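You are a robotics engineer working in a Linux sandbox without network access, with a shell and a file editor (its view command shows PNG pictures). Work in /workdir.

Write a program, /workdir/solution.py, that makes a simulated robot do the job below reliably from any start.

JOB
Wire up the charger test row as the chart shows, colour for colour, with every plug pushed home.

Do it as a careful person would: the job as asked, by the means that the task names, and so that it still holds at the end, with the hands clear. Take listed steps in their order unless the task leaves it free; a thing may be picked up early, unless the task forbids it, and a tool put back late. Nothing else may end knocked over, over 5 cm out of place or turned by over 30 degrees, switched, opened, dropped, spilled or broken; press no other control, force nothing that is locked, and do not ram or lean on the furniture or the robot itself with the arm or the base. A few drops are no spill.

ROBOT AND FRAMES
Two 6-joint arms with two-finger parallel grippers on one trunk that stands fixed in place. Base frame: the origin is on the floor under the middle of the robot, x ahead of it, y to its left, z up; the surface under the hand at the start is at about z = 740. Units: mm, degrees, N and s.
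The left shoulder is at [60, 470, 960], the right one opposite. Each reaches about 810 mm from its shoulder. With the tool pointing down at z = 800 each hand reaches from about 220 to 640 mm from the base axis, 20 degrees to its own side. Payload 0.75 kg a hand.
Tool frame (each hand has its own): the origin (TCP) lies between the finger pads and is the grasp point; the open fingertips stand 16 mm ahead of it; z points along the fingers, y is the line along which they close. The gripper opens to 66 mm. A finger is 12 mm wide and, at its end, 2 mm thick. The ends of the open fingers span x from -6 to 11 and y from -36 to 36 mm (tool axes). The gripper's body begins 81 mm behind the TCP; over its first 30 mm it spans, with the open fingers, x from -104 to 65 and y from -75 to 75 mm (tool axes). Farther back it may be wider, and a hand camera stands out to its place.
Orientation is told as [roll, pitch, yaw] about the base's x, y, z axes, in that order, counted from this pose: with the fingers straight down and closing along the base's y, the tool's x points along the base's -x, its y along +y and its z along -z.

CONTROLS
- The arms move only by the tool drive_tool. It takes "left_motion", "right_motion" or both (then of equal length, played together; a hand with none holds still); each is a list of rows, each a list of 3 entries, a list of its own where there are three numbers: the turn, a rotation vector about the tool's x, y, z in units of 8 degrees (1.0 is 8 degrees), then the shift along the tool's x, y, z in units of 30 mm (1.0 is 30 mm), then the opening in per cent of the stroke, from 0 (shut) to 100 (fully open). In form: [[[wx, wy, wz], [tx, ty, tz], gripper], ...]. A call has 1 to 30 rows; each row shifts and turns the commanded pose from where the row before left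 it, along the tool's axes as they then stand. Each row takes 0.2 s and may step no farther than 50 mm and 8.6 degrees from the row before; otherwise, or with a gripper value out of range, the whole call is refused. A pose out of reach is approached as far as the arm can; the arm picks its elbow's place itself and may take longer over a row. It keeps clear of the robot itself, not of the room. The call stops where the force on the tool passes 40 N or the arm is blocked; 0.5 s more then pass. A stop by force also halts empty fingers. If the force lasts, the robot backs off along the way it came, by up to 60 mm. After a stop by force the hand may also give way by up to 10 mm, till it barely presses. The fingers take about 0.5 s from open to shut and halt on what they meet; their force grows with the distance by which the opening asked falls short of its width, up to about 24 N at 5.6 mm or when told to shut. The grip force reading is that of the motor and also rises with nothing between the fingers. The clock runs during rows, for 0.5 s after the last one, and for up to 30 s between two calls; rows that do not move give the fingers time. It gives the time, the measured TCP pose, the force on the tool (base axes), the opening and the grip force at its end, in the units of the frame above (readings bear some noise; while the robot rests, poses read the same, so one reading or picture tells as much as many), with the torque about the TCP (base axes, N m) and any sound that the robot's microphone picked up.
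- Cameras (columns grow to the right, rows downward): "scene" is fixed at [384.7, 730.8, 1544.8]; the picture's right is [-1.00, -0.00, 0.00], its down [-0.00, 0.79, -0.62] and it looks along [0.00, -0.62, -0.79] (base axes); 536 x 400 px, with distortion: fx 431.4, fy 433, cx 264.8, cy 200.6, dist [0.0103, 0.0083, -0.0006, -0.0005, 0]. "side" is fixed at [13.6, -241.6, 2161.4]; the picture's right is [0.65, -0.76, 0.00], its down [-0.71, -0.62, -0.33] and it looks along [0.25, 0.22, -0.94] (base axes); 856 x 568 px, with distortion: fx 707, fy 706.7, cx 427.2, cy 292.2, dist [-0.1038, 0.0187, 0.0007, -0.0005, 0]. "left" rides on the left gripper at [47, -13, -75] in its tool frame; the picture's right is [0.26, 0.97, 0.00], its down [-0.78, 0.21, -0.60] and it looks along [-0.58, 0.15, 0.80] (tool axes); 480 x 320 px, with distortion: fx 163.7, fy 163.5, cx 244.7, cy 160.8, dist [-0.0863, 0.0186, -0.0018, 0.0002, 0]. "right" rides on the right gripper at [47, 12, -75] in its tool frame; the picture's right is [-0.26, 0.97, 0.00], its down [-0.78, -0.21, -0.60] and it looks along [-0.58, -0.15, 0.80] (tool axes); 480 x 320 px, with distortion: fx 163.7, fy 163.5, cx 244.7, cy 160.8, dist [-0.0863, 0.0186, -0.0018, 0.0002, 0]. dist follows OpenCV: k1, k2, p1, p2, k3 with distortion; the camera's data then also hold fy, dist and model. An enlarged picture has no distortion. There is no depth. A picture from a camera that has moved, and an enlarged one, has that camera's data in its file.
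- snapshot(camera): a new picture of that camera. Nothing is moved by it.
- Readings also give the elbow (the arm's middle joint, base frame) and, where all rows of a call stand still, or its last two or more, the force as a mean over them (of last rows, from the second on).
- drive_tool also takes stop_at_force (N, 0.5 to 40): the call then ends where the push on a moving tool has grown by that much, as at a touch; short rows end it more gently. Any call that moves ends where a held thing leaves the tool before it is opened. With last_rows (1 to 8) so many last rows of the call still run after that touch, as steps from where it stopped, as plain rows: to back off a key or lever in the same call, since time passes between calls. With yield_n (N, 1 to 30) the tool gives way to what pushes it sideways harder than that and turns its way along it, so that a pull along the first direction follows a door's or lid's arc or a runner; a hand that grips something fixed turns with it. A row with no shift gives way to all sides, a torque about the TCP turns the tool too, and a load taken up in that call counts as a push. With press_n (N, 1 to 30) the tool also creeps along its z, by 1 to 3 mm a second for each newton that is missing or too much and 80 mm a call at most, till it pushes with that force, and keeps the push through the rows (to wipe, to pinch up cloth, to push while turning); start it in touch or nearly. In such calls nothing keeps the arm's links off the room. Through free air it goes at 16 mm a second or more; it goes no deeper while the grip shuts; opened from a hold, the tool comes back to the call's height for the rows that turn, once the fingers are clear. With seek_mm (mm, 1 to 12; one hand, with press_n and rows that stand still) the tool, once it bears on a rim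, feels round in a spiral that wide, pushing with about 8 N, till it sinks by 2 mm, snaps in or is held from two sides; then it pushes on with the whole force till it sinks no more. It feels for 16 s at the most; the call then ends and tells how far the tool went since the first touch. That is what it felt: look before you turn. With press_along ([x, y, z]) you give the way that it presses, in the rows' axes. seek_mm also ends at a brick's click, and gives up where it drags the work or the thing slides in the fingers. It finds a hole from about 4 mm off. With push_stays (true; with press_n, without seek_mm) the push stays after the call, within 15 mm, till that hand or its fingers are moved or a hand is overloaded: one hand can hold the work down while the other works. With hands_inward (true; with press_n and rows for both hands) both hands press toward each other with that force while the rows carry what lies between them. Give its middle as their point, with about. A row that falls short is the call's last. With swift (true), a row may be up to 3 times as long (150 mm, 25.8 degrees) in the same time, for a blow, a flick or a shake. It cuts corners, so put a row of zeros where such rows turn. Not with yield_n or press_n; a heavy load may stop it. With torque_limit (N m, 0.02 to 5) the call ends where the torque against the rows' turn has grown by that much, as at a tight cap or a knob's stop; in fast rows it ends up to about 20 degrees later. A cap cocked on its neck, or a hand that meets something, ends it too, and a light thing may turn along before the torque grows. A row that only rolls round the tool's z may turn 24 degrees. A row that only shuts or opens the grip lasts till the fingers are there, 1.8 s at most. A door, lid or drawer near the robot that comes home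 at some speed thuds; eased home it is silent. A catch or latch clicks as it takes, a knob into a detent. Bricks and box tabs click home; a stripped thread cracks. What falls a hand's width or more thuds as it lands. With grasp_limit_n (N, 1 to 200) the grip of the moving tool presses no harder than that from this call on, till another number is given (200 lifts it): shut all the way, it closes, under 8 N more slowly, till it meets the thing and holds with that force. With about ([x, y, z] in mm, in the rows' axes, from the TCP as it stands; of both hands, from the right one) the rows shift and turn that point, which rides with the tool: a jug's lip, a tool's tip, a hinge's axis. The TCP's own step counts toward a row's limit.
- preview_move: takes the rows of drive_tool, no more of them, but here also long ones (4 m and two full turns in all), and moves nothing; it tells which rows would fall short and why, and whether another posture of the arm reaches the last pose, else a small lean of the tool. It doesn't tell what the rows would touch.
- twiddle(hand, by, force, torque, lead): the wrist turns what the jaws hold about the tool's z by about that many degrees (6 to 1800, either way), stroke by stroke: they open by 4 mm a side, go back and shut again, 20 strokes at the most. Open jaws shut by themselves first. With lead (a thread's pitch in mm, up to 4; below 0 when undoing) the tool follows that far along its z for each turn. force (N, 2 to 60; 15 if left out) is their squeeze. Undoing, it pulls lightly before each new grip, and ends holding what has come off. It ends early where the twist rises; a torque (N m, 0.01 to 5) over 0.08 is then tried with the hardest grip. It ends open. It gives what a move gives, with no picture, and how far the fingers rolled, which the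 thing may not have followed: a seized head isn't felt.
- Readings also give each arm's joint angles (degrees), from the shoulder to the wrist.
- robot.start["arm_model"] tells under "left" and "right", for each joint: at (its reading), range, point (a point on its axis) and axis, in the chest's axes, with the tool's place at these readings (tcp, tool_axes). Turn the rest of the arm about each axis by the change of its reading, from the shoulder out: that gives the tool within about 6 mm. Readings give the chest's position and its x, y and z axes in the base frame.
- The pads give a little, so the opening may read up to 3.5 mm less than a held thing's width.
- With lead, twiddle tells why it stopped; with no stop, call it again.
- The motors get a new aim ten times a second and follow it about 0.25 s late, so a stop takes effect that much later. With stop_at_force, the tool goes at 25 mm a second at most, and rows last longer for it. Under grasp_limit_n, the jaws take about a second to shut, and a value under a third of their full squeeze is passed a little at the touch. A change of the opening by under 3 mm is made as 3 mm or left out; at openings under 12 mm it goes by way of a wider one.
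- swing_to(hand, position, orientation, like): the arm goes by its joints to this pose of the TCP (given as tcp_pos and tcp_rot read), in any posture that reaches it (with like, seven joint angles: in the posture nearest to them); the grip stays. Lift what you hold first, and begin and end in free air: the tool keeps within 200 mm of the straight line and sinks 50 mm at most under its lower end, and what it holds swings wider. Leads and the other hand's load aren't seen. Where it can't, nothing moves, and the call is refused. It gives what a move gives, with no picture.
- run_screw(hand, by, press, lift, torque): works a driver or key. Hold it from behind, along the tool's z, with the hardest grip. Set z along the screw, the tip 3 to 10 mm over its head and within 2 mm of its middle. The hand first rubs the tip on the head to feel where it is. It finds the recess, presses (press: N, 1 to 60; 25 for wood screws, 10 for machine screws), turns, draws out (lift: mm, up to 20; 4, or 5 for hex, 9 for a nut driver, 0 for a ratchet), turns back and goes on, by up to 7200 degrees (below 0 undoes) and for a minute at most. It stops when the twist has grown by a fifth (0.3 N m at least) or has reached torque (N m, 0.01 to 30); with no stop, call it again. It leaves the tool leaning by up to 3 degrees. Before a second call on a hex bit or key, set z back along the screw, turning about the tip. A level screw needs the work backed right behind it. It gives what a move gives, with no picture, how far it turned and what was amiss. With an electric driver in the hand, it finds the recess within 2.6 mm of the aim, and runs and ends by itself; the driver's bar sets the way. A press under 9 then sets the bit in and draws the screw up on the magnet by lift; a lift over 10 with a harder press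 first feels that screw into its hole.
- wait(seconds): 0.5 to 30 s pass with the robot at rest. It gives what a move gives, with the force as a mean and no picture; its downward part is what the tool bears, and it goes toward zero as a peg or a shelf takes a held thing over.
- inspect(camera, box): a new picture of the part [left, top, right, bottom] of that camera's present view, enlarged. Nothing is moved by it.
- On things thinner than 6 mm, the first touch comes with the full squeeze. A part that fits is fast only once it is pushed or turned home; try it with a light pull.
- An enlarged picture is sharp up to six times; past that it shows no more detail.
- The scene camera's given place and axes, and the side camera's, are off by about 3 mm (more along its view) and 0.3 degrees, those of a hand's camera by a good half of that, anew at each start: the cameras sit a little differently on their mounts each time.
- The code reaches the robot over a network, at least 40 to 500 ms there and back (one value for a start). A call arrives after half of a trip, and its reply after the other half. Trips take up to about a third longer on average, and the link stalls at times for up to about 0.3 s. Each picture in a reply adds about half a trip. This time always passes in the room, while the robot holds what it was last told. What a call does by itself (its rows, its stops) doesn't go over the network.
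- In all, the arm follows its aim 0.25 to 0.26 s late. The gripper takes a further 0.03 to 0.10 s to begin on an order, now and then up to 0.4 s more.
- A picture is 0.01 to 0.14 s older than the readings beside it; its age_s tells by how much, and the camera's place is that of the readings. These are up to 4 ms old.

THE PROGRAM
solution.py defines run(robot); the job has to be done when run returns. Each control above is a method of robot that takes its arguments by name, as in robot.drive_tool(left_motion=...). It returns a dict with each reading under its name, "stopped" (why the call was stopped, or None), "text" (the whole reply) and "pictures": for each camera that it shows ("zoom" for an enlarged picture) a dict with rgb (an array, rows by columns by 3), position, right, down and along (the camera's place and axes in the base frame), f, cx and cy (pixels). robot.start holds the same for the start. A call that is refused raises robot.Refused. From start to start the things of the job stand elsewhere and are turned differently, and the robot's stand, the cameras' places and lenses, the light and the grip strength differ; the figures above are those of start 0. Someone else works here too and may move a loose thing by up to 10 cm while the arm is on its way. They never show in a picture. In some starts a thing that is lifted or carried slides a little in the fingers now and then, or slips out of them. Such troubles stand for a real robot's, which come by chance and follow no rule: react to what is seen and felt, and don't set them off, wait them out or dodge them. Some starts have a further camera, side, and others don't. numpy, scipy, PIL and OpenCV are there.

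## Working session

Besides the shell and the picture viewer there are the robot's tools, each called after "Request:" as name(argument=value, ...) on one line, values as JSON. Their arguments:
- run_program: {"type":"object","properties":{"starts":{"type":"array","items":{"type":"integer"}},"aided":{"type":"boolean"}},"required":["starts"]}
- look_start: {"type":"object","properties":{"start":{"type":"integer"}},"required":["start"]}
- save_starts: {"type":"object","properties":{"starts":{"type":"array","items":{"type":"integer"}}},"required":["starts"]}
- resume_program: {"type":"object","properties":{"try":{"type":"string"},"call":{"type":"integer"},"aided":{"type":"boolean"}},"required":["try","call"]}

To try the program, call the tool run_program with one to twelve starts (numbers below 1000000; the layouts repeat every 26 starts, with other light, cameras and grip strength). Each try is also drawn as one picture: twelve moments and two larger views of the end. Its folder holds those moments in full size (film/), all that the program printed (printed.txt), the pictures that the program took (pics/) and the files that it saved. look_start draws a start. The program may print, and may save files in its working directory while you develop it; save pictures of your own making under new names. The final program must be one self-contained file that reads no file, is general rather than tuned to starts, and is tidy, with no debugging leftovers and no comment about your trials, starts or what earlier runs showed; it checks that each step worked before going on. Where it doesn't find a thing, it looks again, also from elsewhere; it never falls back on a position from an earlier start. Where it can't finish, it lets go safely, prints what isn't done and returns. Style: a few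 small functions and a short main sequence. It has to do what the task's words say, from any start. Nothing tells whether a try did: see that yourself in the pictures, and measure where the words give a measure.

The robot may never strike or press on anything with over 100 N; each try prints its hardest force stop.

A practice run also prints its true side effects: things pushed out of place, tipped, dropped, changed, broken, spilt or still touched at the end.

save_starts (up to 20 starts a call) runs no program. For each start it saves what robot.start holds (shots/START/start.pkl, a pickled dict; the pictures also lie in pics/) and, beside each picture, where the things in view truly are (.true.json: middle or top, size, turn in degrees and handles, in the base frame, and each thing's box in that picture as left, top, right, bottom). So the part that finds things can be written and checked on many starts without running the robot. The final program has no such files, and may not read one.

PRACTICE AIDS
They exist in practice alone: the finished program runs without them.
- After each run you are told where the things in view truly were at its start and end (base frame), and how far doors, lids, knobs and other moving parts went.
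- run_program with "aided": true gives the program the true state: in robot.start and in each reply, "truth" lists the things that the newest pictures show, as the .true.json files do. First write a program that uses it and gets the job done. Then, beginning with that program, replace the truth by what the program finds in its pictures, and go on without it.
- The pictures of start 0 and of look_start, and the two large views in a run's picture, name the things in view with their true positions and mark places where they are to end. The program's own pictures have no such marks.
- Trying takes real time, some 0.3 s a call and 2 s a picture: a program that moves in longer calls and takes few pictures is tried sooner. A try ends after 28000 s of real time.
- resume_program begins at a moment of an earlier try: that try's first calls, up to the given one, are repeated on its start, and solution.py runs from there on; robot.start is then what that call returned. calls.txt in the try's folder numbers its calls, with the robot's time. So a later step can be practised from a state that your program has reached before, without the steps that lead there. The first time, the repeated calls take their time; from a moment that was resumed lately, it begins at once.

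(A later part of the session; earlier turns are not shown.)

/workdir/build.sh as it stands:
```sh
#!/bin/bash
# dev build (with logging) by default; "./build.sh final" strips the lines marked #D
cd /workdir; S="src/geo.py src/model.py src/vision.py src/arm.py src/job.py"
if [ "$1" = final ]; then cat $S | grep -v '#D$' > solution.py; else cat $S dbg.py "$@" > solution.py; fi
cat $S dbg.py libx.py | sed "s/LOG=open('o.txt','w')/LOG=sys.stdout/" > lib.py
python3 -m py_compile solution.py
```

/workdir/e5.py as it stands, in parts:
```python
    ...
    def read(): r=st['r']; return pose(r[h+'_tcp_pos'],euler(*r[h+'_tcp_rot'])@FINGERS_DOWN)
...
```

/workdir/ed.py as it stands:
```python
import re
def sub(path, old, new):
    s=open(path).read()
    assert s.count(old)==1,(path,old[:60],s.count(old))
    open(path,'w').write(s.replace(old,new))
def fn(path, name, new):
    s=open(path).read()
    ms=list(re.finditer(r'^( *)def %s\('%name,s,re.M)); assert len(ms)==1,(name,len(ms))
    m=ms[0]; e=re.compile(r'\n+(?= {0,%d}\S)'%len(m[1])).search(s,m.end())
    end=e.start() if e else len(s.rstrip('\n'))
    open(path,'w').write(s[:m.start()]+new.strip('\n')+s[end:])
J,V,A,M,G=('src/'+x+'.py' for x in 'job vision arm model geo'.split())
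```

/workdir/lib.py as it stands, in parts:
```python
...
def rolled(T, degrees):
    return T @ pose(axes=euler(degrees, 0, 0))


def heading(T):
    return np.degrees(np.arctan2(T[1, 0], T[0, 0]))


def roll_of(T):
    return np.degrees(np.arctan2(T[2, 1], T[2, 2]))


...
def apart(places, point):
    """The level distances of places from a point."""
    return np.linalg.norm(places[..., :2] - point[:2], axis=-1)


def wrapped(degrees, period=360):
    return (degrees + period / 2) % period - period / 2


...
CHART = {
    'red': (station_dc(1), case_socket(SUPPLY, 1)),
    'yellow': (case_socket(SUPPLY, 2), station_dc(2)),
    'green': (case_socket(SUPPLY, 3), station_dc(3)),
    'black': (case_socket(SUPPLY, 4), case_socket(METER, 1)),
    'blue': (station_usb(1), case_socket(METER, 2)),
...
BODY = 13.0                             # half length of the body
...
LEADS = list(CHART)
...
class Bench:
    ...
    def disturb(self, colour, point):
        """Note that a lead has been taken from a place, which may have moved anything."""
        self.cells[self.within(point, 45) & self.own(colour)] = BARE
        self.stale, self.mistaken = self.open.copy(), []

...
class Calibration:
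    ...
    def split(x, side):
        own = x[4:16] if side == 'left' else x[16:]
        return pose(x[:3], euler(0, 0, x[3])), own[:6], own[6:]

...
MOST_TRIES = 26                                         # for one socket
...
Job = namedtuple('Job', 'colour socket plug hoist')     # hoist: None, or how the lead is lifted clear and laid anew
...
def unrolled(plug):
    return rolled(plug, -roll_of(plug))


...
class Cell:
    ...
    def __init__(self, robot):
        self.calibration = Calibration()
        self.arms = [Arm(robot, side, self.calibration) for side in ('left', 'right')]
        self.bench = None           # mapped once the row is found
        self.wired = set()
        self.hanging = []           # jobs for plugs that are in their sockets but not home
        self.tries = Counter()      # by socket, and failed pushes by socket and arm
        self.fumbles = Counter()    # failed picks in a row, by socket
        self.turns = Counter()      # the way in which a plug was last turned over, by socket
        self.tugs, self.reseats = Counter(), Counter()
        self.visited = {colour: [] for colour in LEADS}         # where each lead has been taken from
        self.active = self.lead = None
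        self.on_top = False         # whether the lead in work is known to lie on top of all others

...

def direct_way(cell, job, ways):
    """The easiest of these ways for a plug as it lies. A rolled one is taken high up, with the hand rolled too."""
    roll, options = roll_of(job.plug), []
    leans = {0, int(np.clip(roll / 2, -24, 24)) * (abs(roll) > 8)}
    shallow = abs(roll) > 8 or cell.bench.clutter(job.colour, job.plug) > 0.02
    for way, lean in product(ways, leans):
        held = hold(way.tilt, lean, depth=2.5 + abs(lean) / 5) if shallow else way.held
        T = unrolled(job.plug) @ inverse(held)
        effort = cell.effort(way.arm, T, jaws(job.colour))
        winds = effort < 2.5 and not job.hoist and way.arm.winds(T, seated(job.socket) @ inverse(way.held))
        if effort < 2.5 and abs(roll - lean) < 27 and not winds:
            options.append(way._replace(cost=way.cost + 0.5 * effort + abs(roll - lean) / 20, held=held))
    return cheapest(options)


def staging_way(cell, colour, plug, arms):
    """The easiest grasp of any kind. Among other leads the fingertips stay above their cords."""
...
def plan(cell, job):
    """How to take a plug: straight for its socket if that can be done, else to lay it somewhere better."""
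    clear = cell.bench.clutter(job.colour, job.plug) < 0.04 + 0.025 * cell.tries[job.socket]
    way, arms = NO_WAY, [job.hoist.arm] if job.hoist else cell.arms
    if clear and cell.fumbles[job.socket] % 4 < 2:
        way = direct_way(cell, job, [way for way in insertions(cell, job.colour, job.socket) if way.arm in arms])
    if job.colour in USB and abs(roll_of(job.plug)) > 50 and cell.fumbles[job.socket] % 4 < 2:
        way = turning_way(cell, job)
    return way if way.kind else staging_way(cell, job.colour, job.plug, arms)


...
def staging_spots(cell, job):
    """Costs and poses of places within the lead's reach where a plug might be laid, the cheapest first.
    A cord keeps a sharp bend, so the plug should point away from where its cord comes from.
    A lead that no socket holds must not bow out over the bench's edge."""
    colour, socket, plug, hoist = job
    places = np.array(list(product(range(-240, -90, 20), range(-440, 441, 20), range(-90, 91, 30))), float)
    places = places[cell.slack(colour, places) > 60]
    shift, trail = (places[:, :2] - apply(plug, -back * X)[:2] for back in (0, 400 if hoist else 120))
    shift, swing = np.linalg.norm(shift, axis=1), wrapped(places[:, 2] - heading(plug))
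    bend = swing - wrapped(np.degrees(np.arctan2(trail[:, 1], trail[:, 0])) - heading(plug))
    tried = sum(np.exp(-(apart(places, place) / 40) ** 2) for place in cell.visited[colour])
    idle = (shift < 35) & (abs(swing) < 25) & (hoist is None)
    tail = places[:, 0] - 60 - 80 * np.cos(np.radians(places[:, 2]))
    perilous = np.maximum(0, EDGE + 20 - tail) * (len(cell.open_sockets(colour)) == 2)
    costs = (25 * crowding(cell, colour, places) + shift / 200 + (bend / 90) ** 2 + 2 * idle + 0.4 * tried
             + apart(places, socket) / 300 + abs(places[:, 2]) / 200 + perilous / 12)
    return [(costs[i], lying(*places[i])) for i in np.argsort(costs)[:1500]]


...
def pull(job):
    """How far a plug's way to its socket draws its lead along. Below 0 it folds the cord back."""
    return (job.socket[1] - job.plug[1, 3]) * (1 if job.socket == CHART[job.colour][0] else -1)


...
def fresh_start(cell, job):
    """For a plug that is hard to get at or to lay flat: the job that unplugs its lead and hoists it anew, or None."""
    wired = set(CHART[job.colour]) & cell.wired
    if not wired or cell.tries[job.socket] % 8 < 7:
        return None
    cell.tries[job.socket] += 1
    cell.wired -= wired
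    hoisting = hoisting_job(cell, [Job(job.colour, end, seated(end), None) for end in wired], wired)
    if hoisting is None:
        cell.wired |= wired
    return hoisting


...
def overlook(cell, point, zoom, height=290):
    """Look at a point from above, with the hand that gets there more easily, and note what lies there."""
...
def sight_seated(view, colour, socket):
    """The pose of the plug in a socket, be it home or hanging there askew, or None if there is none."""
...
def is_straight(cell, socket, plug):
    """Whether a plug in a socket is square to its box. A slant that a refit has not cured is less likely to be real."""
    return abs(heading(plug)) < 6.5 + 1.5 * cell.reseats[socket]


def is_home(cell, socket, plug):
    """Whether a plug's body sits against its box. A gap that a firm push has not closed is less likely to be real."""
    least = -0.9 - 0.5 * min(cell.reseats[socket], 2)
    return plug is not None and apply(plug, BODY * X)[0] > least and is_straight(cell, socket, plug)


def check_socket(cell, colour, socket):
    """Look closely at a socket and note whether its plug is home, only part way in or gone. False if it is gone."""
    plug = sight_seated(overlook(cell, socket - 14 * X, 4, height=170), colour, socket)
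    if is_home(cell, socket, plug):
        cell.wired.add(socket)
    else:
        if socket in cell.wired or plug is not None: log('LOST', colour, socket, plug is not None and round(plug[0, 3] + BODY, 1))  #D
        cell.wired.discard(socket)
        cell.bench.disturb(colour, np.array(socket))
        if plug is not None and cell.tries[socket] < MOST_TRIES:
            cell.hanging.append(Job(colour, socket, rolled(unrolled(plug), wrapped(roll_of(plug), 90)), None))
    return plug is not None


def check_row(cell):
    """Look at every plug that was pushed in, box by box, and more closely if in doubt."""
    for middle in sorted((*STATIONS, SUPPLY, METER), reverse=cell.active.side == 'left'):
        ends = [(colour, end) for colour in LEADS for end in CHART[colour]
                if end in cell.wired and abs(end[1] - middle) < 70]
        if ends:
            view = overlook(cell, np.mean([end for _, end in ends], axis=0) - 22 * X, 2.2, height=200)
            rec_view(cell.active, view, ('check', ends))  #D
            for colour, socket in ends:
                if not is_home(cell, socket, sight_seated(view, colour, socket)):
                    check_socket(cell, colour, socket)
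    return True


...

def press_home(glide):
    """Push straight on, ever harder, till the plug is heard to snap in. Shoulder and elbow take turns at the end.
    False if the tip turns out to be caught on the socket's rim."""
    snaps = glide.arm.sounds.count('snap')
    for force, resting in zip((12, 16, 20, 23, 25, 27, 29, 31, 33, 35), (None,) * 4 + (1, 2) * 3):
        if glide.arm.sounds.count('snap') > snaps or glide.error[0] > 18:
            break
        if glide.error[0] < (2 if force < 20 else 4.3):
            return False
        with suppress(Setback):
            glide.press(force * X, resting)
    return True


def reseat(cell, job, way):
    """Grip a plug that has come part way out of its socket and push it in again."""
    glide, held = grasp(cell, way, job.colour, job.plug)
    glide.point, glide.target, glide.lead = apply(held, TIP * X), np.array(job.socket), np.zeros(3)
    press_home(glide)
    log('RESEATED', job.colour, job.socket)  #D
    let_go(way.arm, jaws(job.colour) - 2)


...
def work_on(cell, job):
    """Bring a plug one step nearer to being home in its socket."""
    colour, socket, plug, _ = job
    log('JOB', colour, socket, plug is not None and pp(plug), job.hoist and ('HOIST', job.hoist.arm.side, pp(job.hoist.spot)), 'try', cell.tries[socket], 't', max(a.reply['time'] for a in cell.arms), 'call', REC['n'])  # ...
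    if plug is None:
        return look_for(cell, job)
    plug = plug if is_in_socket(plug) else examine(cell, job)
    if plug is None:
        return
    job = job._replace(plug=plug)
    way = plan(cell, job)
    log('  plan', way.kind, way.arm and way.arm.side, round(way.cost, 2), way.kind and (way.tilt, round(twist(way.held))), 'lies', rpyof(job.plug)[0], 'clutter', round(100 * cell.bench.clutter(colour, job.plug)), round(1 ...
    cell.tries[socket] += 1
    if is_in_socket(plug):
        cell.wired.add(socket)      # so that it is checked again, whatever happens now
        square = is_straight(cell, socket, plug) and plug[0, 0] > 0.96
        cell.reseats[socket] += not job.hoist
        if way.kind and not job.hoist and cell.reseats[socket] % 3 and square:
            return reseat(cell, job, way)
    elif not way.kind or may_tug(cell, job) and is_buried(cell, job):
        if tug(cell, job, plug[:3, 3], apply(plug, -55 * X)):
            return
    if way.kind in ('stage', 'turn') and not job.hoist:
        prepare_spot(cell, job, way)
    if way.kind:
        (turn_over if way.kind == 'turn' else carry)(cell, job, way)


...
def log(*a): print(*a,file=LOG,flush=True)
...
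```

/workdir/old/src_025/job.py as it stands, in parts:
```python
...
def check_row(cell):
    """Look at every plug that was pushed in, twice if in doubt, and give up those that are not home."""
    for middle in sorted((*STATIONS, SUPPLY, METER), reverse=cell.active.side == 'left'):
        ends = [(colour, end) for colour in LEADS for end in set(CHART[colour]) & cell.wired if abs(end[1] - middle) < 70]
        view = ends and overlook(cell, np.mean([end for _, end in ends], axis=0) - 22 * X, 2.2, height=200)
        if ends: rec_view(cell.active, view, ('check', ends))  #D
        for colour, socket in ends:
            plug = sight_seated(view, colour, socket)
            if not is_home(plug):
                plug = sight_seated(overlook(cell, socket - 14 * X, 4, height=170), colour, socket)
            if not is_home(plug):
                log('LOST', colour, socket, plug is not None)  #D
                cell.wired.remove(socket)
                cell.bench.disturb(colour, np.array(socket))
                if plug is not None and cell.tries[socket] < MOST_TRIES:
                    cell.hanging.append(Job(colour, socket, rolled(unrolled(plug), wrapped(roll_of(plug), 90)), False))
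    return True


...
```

View /tmp/m.png

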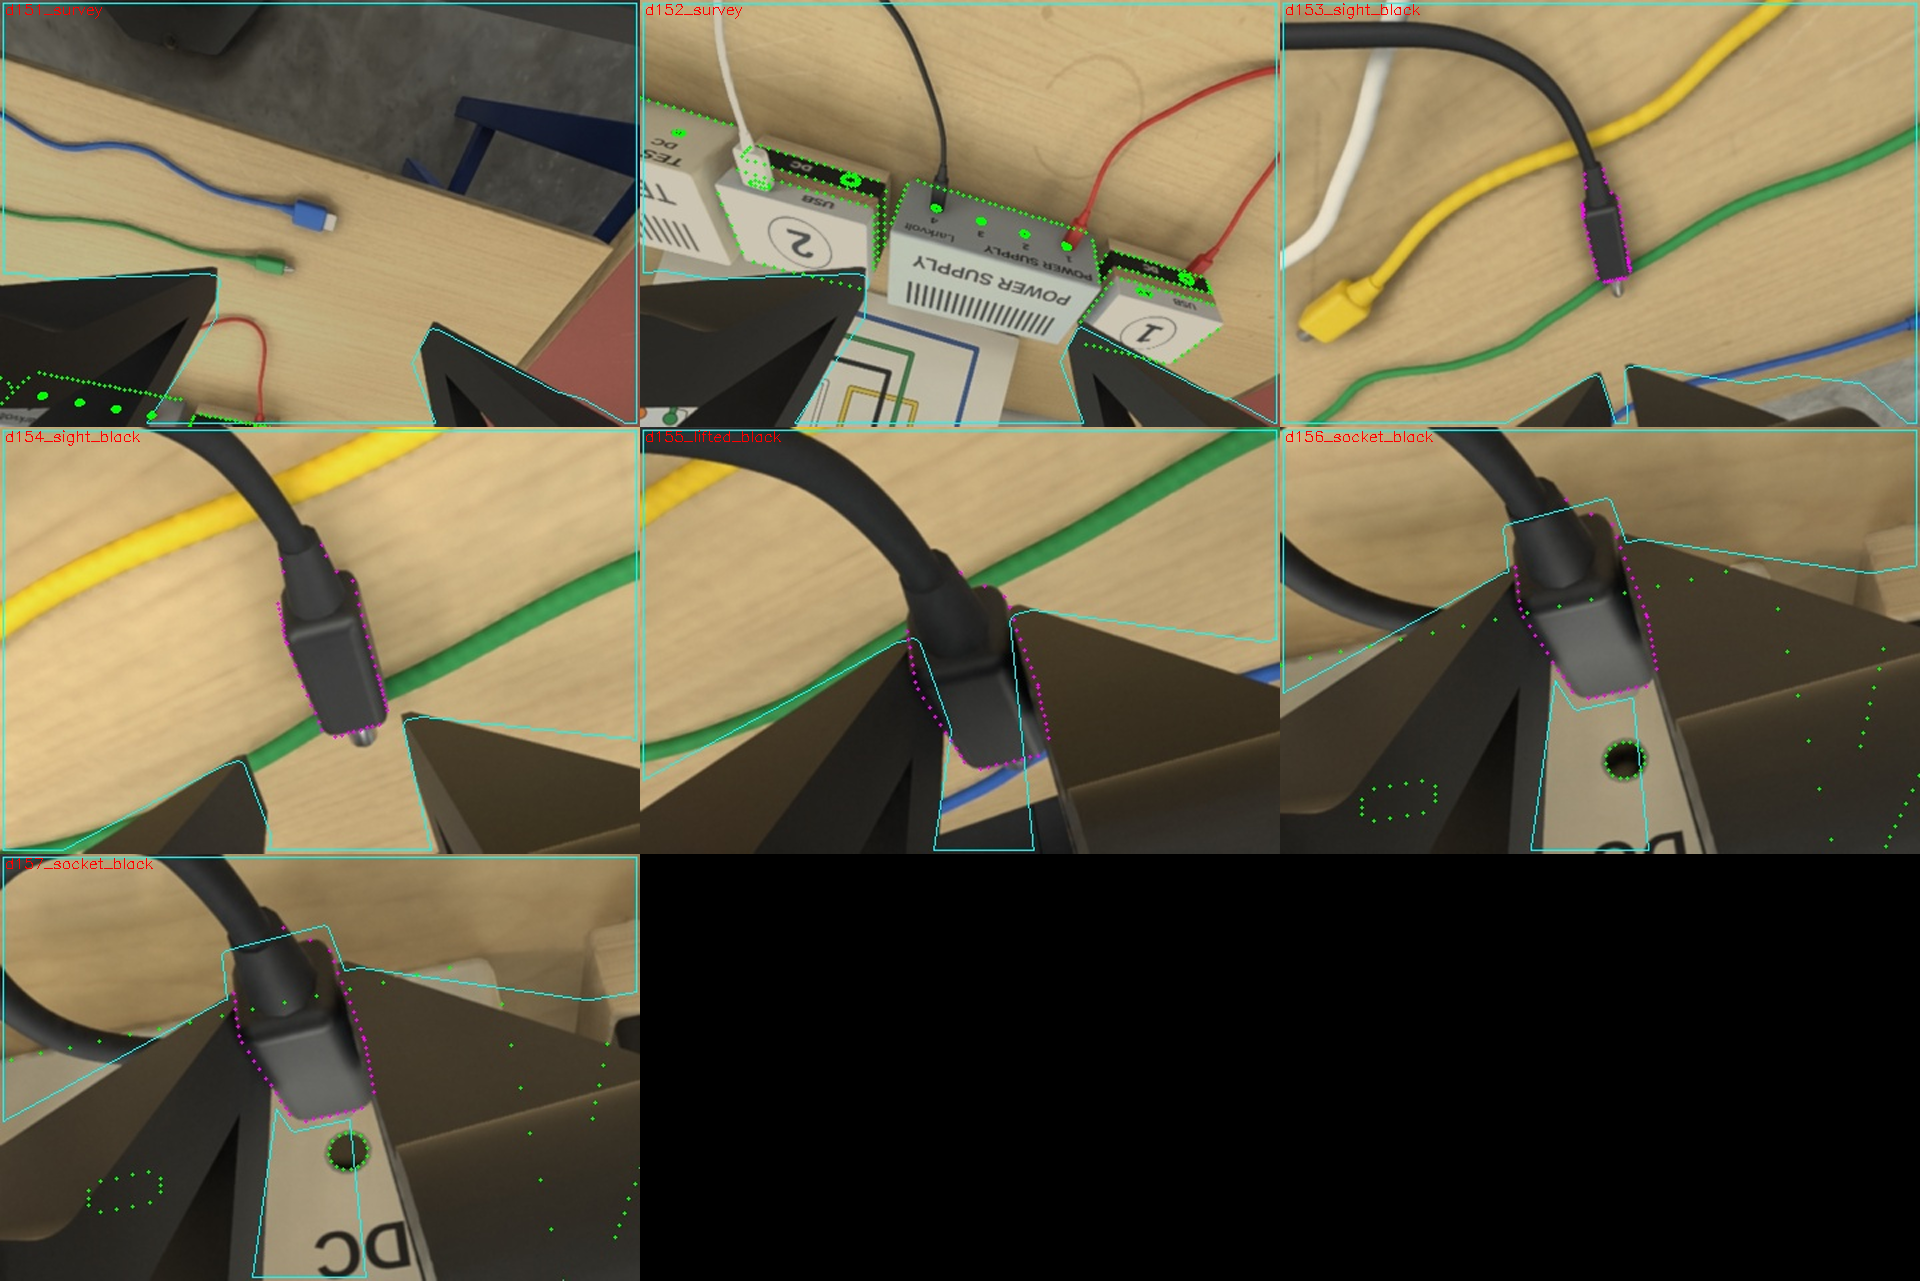

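```bash
cd /workdir && cat > wn.py <<'E'
import re,glob,sys,numpy as np
from lib import CHART
tot=0;P={}
for f in sorted(glob.glob('runs/03[3-7]*/o.txt')):
    if 'start89' in f: continue
    txt=open(f).read()
    for job in txt.split('\nJOB ')[1:]:
        m=re.match(r'(\w+) \(0.0, ([-\d.]+), [\d.]+\) \[(.*?)\] \[(.*?)\] (\S+)',job)
        if not m: continue
        c,y=m[1],float(m[2]); side=1 if y==CHART[c][0][1] else -1
        s=re.search(r'sight \w+ \[(.*?)\] \[(.*?)\]',job); p=re.search(r'plan (\w+)',job)
        if not s or not p: continue
        h=float(s[2].split()[2]); home='\nHOME' in job; n=job.count('entered')
        full=len(re.findall(r'p \[35\.',job))
        if home: P[full]=P.get(full,0)+1
        if m[5]!='None': continue
        tot+=1
        if side*h<-75 and ('lay down' in job or home):
            l=re.search(r'lay down \[(.*?)\] \[(.*?)\]',job)
            print(f.split('/')[1],c,y,s[1],'h',h,p[1],'HOME' if home else '',n,l and (l[1],l[2].split()[2]))
print(tot,P)
E
python3 wn.py
```

```text
033_start11 white -179.5 -104.  -157.3    5.5 h 90.0 insert HOME 1 None
033_start54 yellow 179.5 -165.5  151.4    6.7 h -161.4 insert HOME 1 None
033_start54 green -292.0 -164.6 -180.8    3.4 h 99.6 insert HOME 1 None
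034_start11 white -179.5 -120.6 -184.5    5.9 h 131.4 insert HOME 2 None
034_start22 white -27.0 -298.3 -220.1    8.5 h -162.9 turn  0 ('-160.  -220.    21.4', '-60.')
034_start22 white -27.0 -146.6 -372.9    9.  h -86.1 stage  0 ('-140.  -100.     7.5', '0.')
034_start58 white -27.0 -158.9  261.6    4.7 h -140.2 stage  0 ('-160.    60.     7.5', '-60.')
034_start58 white -179.5 -168.    26.9    6.3 h 101.4 insert HOME 1 None
034_start79 white -27.0 -187.9 -306.9    9.6 h -85.7 stage  0 ('-100.  -180.    20.5', '0.')
034_start80 green -292.0 -119.9 -300.6    7.6 h 110.9 stage  0 ('-160.  -240.    20.2', '90.')
034_start80 green -292.0 -199.9 -277.8    5.  h 116.6 insert HOME 1 None
035_start32 green -292.0 -166.4 -208.9    3.9 h 127.5 insert HOME 1 None
035_start35 white -179.5 -269.1 -148.8    9.4 h 145.5 insert HOME 2 None
035_start48 black -99.5 -221.3   93.3    4.7 h 145.2 stage  0 ('-120.   -60.     7.5', '-90.')
036_start43 white -179.5  -82.  -285.2    7.9 h 117.8 stage  0 ('-100.  -140.     7.5', '90.')
036_start44 white -179.5  -76.8 -304.5    7.  h 129.2 stage  0 ('-100.  -180.     7.5', '90.')
037_start51 black -99.5 -180.5 -152.     3.8 h 165.0 insert HOME 2 None
1034 {0: 831, 1: 20, 2: 3}
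```

```bash
cd /workdir && cat > g3.py <<'E'
import sys,re,glob,numpy as np,collections
for pat in sys.argv[1:]:
  for f in sorted(glob.glob(pat+'/o.txt')):
    h=collections.defaultdict(list); close=False
    for l in open(f):
        if l.startswith('  look'): close=l.startswith('  look [-14.') or l.startswith('  look [ -14. ')
        m=re.match(r'CHECK (\w+) \(0.0, ([-\d.]+).*\) (\d+) ([\d.]+) \[(.*?)\] \[(.*?)\]',l)
        if m:
            ok=int(m[3])>15 and float(m[4])>.45
            h[m[1],int(float(m[2]))].append(('c' if close else 'o')+(('%.1f'%float(m[5].split()[0])) if ok else 'X'))
        m=re.match(r'(HOME|RESEATED) (\w+) \(0.0, ([-\d.]+)',l)
        if m: h[m[2],int(float(m[3]))].append(m[1][0])
    for k,v in h.items():
        if any(x[0] in 'oc' and x[1]!='X' and float(x[1:])<-0.85 for x in v): print(f.split('/')[1][:11],k[0],k[1],' '.join(v))
E
python3 g3.py 'runs/03[4-7]*' | grep -v start89
```

```text
034_start11 red 219 H o-0.2 o-0.7 o-0.6 o-0.9 o-0.7 o-0.8 o-0.8
034_start11 white -27 H H o-1.6 c-1.5 H o0.5 H o0.1 oX cX H o0.2
034_start11 yellow 179 H o-2.6 c-2.6 R o-0.2 o-0.1 o-0.2 o-0.2
034_start22 yellow 179 H o-3.6 c-2.9 R o-0.2 o-0.1
034_start22 black -99 H o-1.1 o-1.2 c-1.4 R
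034_start24 yellow 27 H o0.1 o-1.6 c0.4
034_start58 red 219 H o-1.9 c-2.5 R o-0.1 o-0.1
034_start58 orange -346 H o-1.2 c-0.2 o-0.6 o0.4
034_start58 yellow 179 H c-2.2 c-0.5 o-2.1 c-1.3 R o-0.8
034_start58 black 99 H c-0.6 c-2.7 c-2.4 R o-2.4 c-0.6
034_start81 black 99 H o-0.9 o-1.3 c-1.9 R o0.3 o0.2 o0.3
034_start81 green -292 H o-3.1 c-2.8 R o-0.4 o-1.7 c-1.6 R o-0.2
035_start26 yellow 27 H o-3.1 c-3.2 R o-0.1
035_start32 green 139 H o-1.1
035_start36 red 219 H o-1.5 c-0.4
035_start38 yellow 179 H o-1.1
035_start48 red 219 H o-1.2
035_start48 red 346 H o-1.0
035_start58 red 219 H o-1.4 c-2.0 R o-0.2 o-0.2
035_start58 yellow 179 H c-2.7 c-1.2 o-2.8 c-1.3 R o-0.6
036_start39 black 99 H o-1.3 c-1.0 R o0.3
036_start39 yellow 27 H o-0.8 o-2.0 c-0.8
036_start42 orange -219 H o-1.4 c-1.9 R o-2.3 c-2.3 R o-1.2
036_start42 yellow 179 H o-2.3 c-1.4 R o-0.5 o-0.8
036_start43 orange -346 H o-1.8 c-2.1 R o-1.1
036_start45 orange -219 H o-1.0 c-0.8
036_start47 yellow 179 H o-1.5 c-1.1 R o-0.2
036_start49 green 139 H o-1.0 c-2.8 R o0.5
036_start51 white -179 H o-0.9 c-1.1 R o-1.2
036_start72 green 139 H o-1.0 c-1.4 R o0.2
037_start42 yellow 179 H o-2.5 c-2.5 R o-0.5
037_start43 orange -346 H o-2.2 c-2.4 H o0.3 o0.5
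037_start43 black 99 c-3.6 R o0.1 o0.0 o-0.5
037_start45 yellow 179 H o-1.4 c-1.2 R o0.0
037_start51 orange -219 H c-0.9 c-1.3 R c-0.0 c-0.0
037_start51 white -27 H o-0.6 o-1.5 c-1.1 R o-1.1
037_start51 black -99 H o-1.6 c-0.4 o-2.6 c-1.8 R o-1.9 c-1.0
037_start82 black 99 H o-0.9 c-1.0 R o0.2
037_start84 yellow 179 H o-1.5 c-0.8
037_start87 yellow 179 H o-1.5 c-1.1 R o-0.4
037_start88 red 346 H o-2.8 c-2.9 R H o-0.5 o-0.4
037_start88 red 219 H oX cX H o-1.8 c-0.4
```

```bash
cd /workdir && python3 - <<'E'
from ed import *
sub(J,'''        self.tugs, self.reseats = Counter(), Counter()
''','''        self.tugs, self.reseats = Counter(), Counter()
        self.repushed = set()       # sockets whose plug was pushed again and has not been seen home since
        self.snarled = set()        # sockets where that did not help, so that a cord may be in the way
''')
sub(J,'''def direct_way(cell, job, ways):''','''def hand_of(job):
    """1 for the left socket of a lead, -1 for its right one."""
    return 1 if job.socket == CHART[job.colour][0] else -1


def loops(cell, job, yaw):
    """Whether the short turn of a plug that points away from the row to a heading would put a loop in its cord."""
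    start = hand_of(job) * heading(job.plug)
    return (start < -135 and not job.hoist and cell.tries[job.socket] < 5) & (hand_of(job) * yaw < start + 180)


def direct_way(cell, job, ways):''')
sub(J,'''    if clear and cell.fumbles[job.socket] % 4 < 2:
''','''    if clear and cell.fumbles[job.socket] % 4 < 2 and not loops(cell, job, 0):
''')
sub(J,'''             + apart(places, socket) / 300 + abs(places[:, 2]) / 200 + perilous / 12)
''','''             + apart(places, socket) / 300 + abs(places[:, 2]) / 200 + perilous / 12
             + 4 * loops(cell, job, places[:, 2]))
''')
sub(J,"(job.socket[1] - job.plug[1, 3]) * (1 if job.socket == CHART[job.colour][0] else -1)","(job.socket[1] - job.plug[1, 3]) * hand_of(job)")
sub(J,'''    """For a plug that is hard to get at or to lay flat: the job that unplugs its lead and hoists it anew, or None."""
    wired = set(CHART[job.colour]) & cell.wired
    if not wired or cell.tries[job.socket] % 8 < 7:
        return None
''','''    """For a plug that resists everything else: the job that unplugs its lead and hoists it anew, or None."""
    wired = set(CHART[job.colour]) & cell.wired
    if not wired or cell.tries[job.socket] % 8 < 7 and job.socket not in cell.snarled:
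        return None
    cell.snarled.discard(job.socket)
''')
sub(J,"least = -0.9 - 0.5 * min(cell.reseats[socket], 2)","least = -0.9 - 0.4 * min(cell.reseats[socket], 3)")
fn(J,'check_socket','''def check_socket(cell, colour, socket, glimpse=None):
    """Look closely at a socket and note whether its plug is home, only part way in or gone. False if it is gone.
    A glimpse of the plug from farther off has a say in how deep it sits."""
    plug = sight_seated(overlook(cell, socket - 14 * X, 4, height=170), colour, socket)
    if plug is not None and glimpse is not None:
        plug[0, 3] += np.clip((glimpse[0, 3] - plug[0, 3]) / 2, -1, 1)
    if is_home(cell, socket, plug):
        cell.wired.add(socket)
        cell.repushed.discard(socket)
    else:
        if socket in cell.wired or plug is not None: log('LOST', colour, socket, plug is not None and round(plug[0, 3] + BODY, 1))  #D
        cell.wired.discard(socket)
        cell.bench.disturb(colour, np.array(socket))
        if plug is not None and cell.tries[socket] < MOST_TRIES:
            cell.hanging.append(Job(colour, socket, rolled(unrolled(plug), wrapped(roll_of(plug), 90)), None))
    return plug is not None
''')
sub(J,'''                if not is_home(cell, socket, sight_seated(view, colour, socket)):
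                    check_socket(cell, colour, socket)
''','''                plug = sight_seated(view, colour, socket)
                if is_home(cell, socket, plug):
                    cell.repushed.discard(socket)
                else:
                    check_socket(cell, colour, socket, plug)
''')
sub(J,'''    press_home(glide)
    log('RESEATED\'''','''    press_home(glide)
    cell.repushed.add(job.socket)
    log('RESEATED\'''')
sub(J,'''            cell.wired.add(socket)
            log('HOME\'''','''            cell.wired.add(socket)
            cell.repushed.discard(socket)
            log('HOME\'''')
sub(J,'''        square = is_straight(cell, socket, plug) and plug[0, 0] > 0.96
        cell.reseats[socket] += not job.hoist
        if way.kind and not job.hoist and cell.reseats[socket] % 3 and square:
            return reseat(cell, job, way)
''','''        square = is_straight(cell, socket, plug) and plug[0, 0] > 0.96
        cell.reseats[socket] += not job.hoist
        if way.kind and not job.hoist and square:
            if socket not in cell.repushed:
                return reseat(cell, job, way)
            cell.snarled.add(socket)
            way = staging_way(cell, colour, plug, cell.arms)
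''')
E
./build.sh; cat force_fresh.py
```

```text
_fs = fresh_start; FORCED = set()
def fresh_start(cell, job):
    if job.colour in ('white', 'blue') and job.colour not in FORCED and set(CHART[job.colour]) & cell.wired:
        FORCED.add(job.colour); keep = cell.tries[job.socket]; cell.tries[job.socket] = 7
        r = _fs(cell, job); cell.tries[job.socket] = keep; log('FORCED', r is not None); return r
    return _fs(cell, job)
```

```bash
cd /workdir && cat > force_snarl.py <<'E'


_home, _run, FORCE = is_home, run, {}
def is_home(cell, socket, plug):
    if socket == FORCE.get('socket') and plug is not None:
        if cell.reseats[socket] >= 2: FORCE.clear()
        elif len(cell.wired) + len(cell.hanging) >= 13: log('FORCED', socket); return False
    return _home(cell, socket, plug)
def run(robot):
    ends = [end for colour in LEADS for end in CHART[colour]]
    FORCE['socket'] = ends[int(abs(sum(robot.start['left_tcp_pos']) + sum(robot.start['right_tcp_pos'])) * 10) % 14]
    return _run(robot)
E
./build.sh force_snarl.py; awk 'length>120 && !/#D$/ {print FILENAME": "FNR}' src/*.py
```

```text
src/job.py: 498
```

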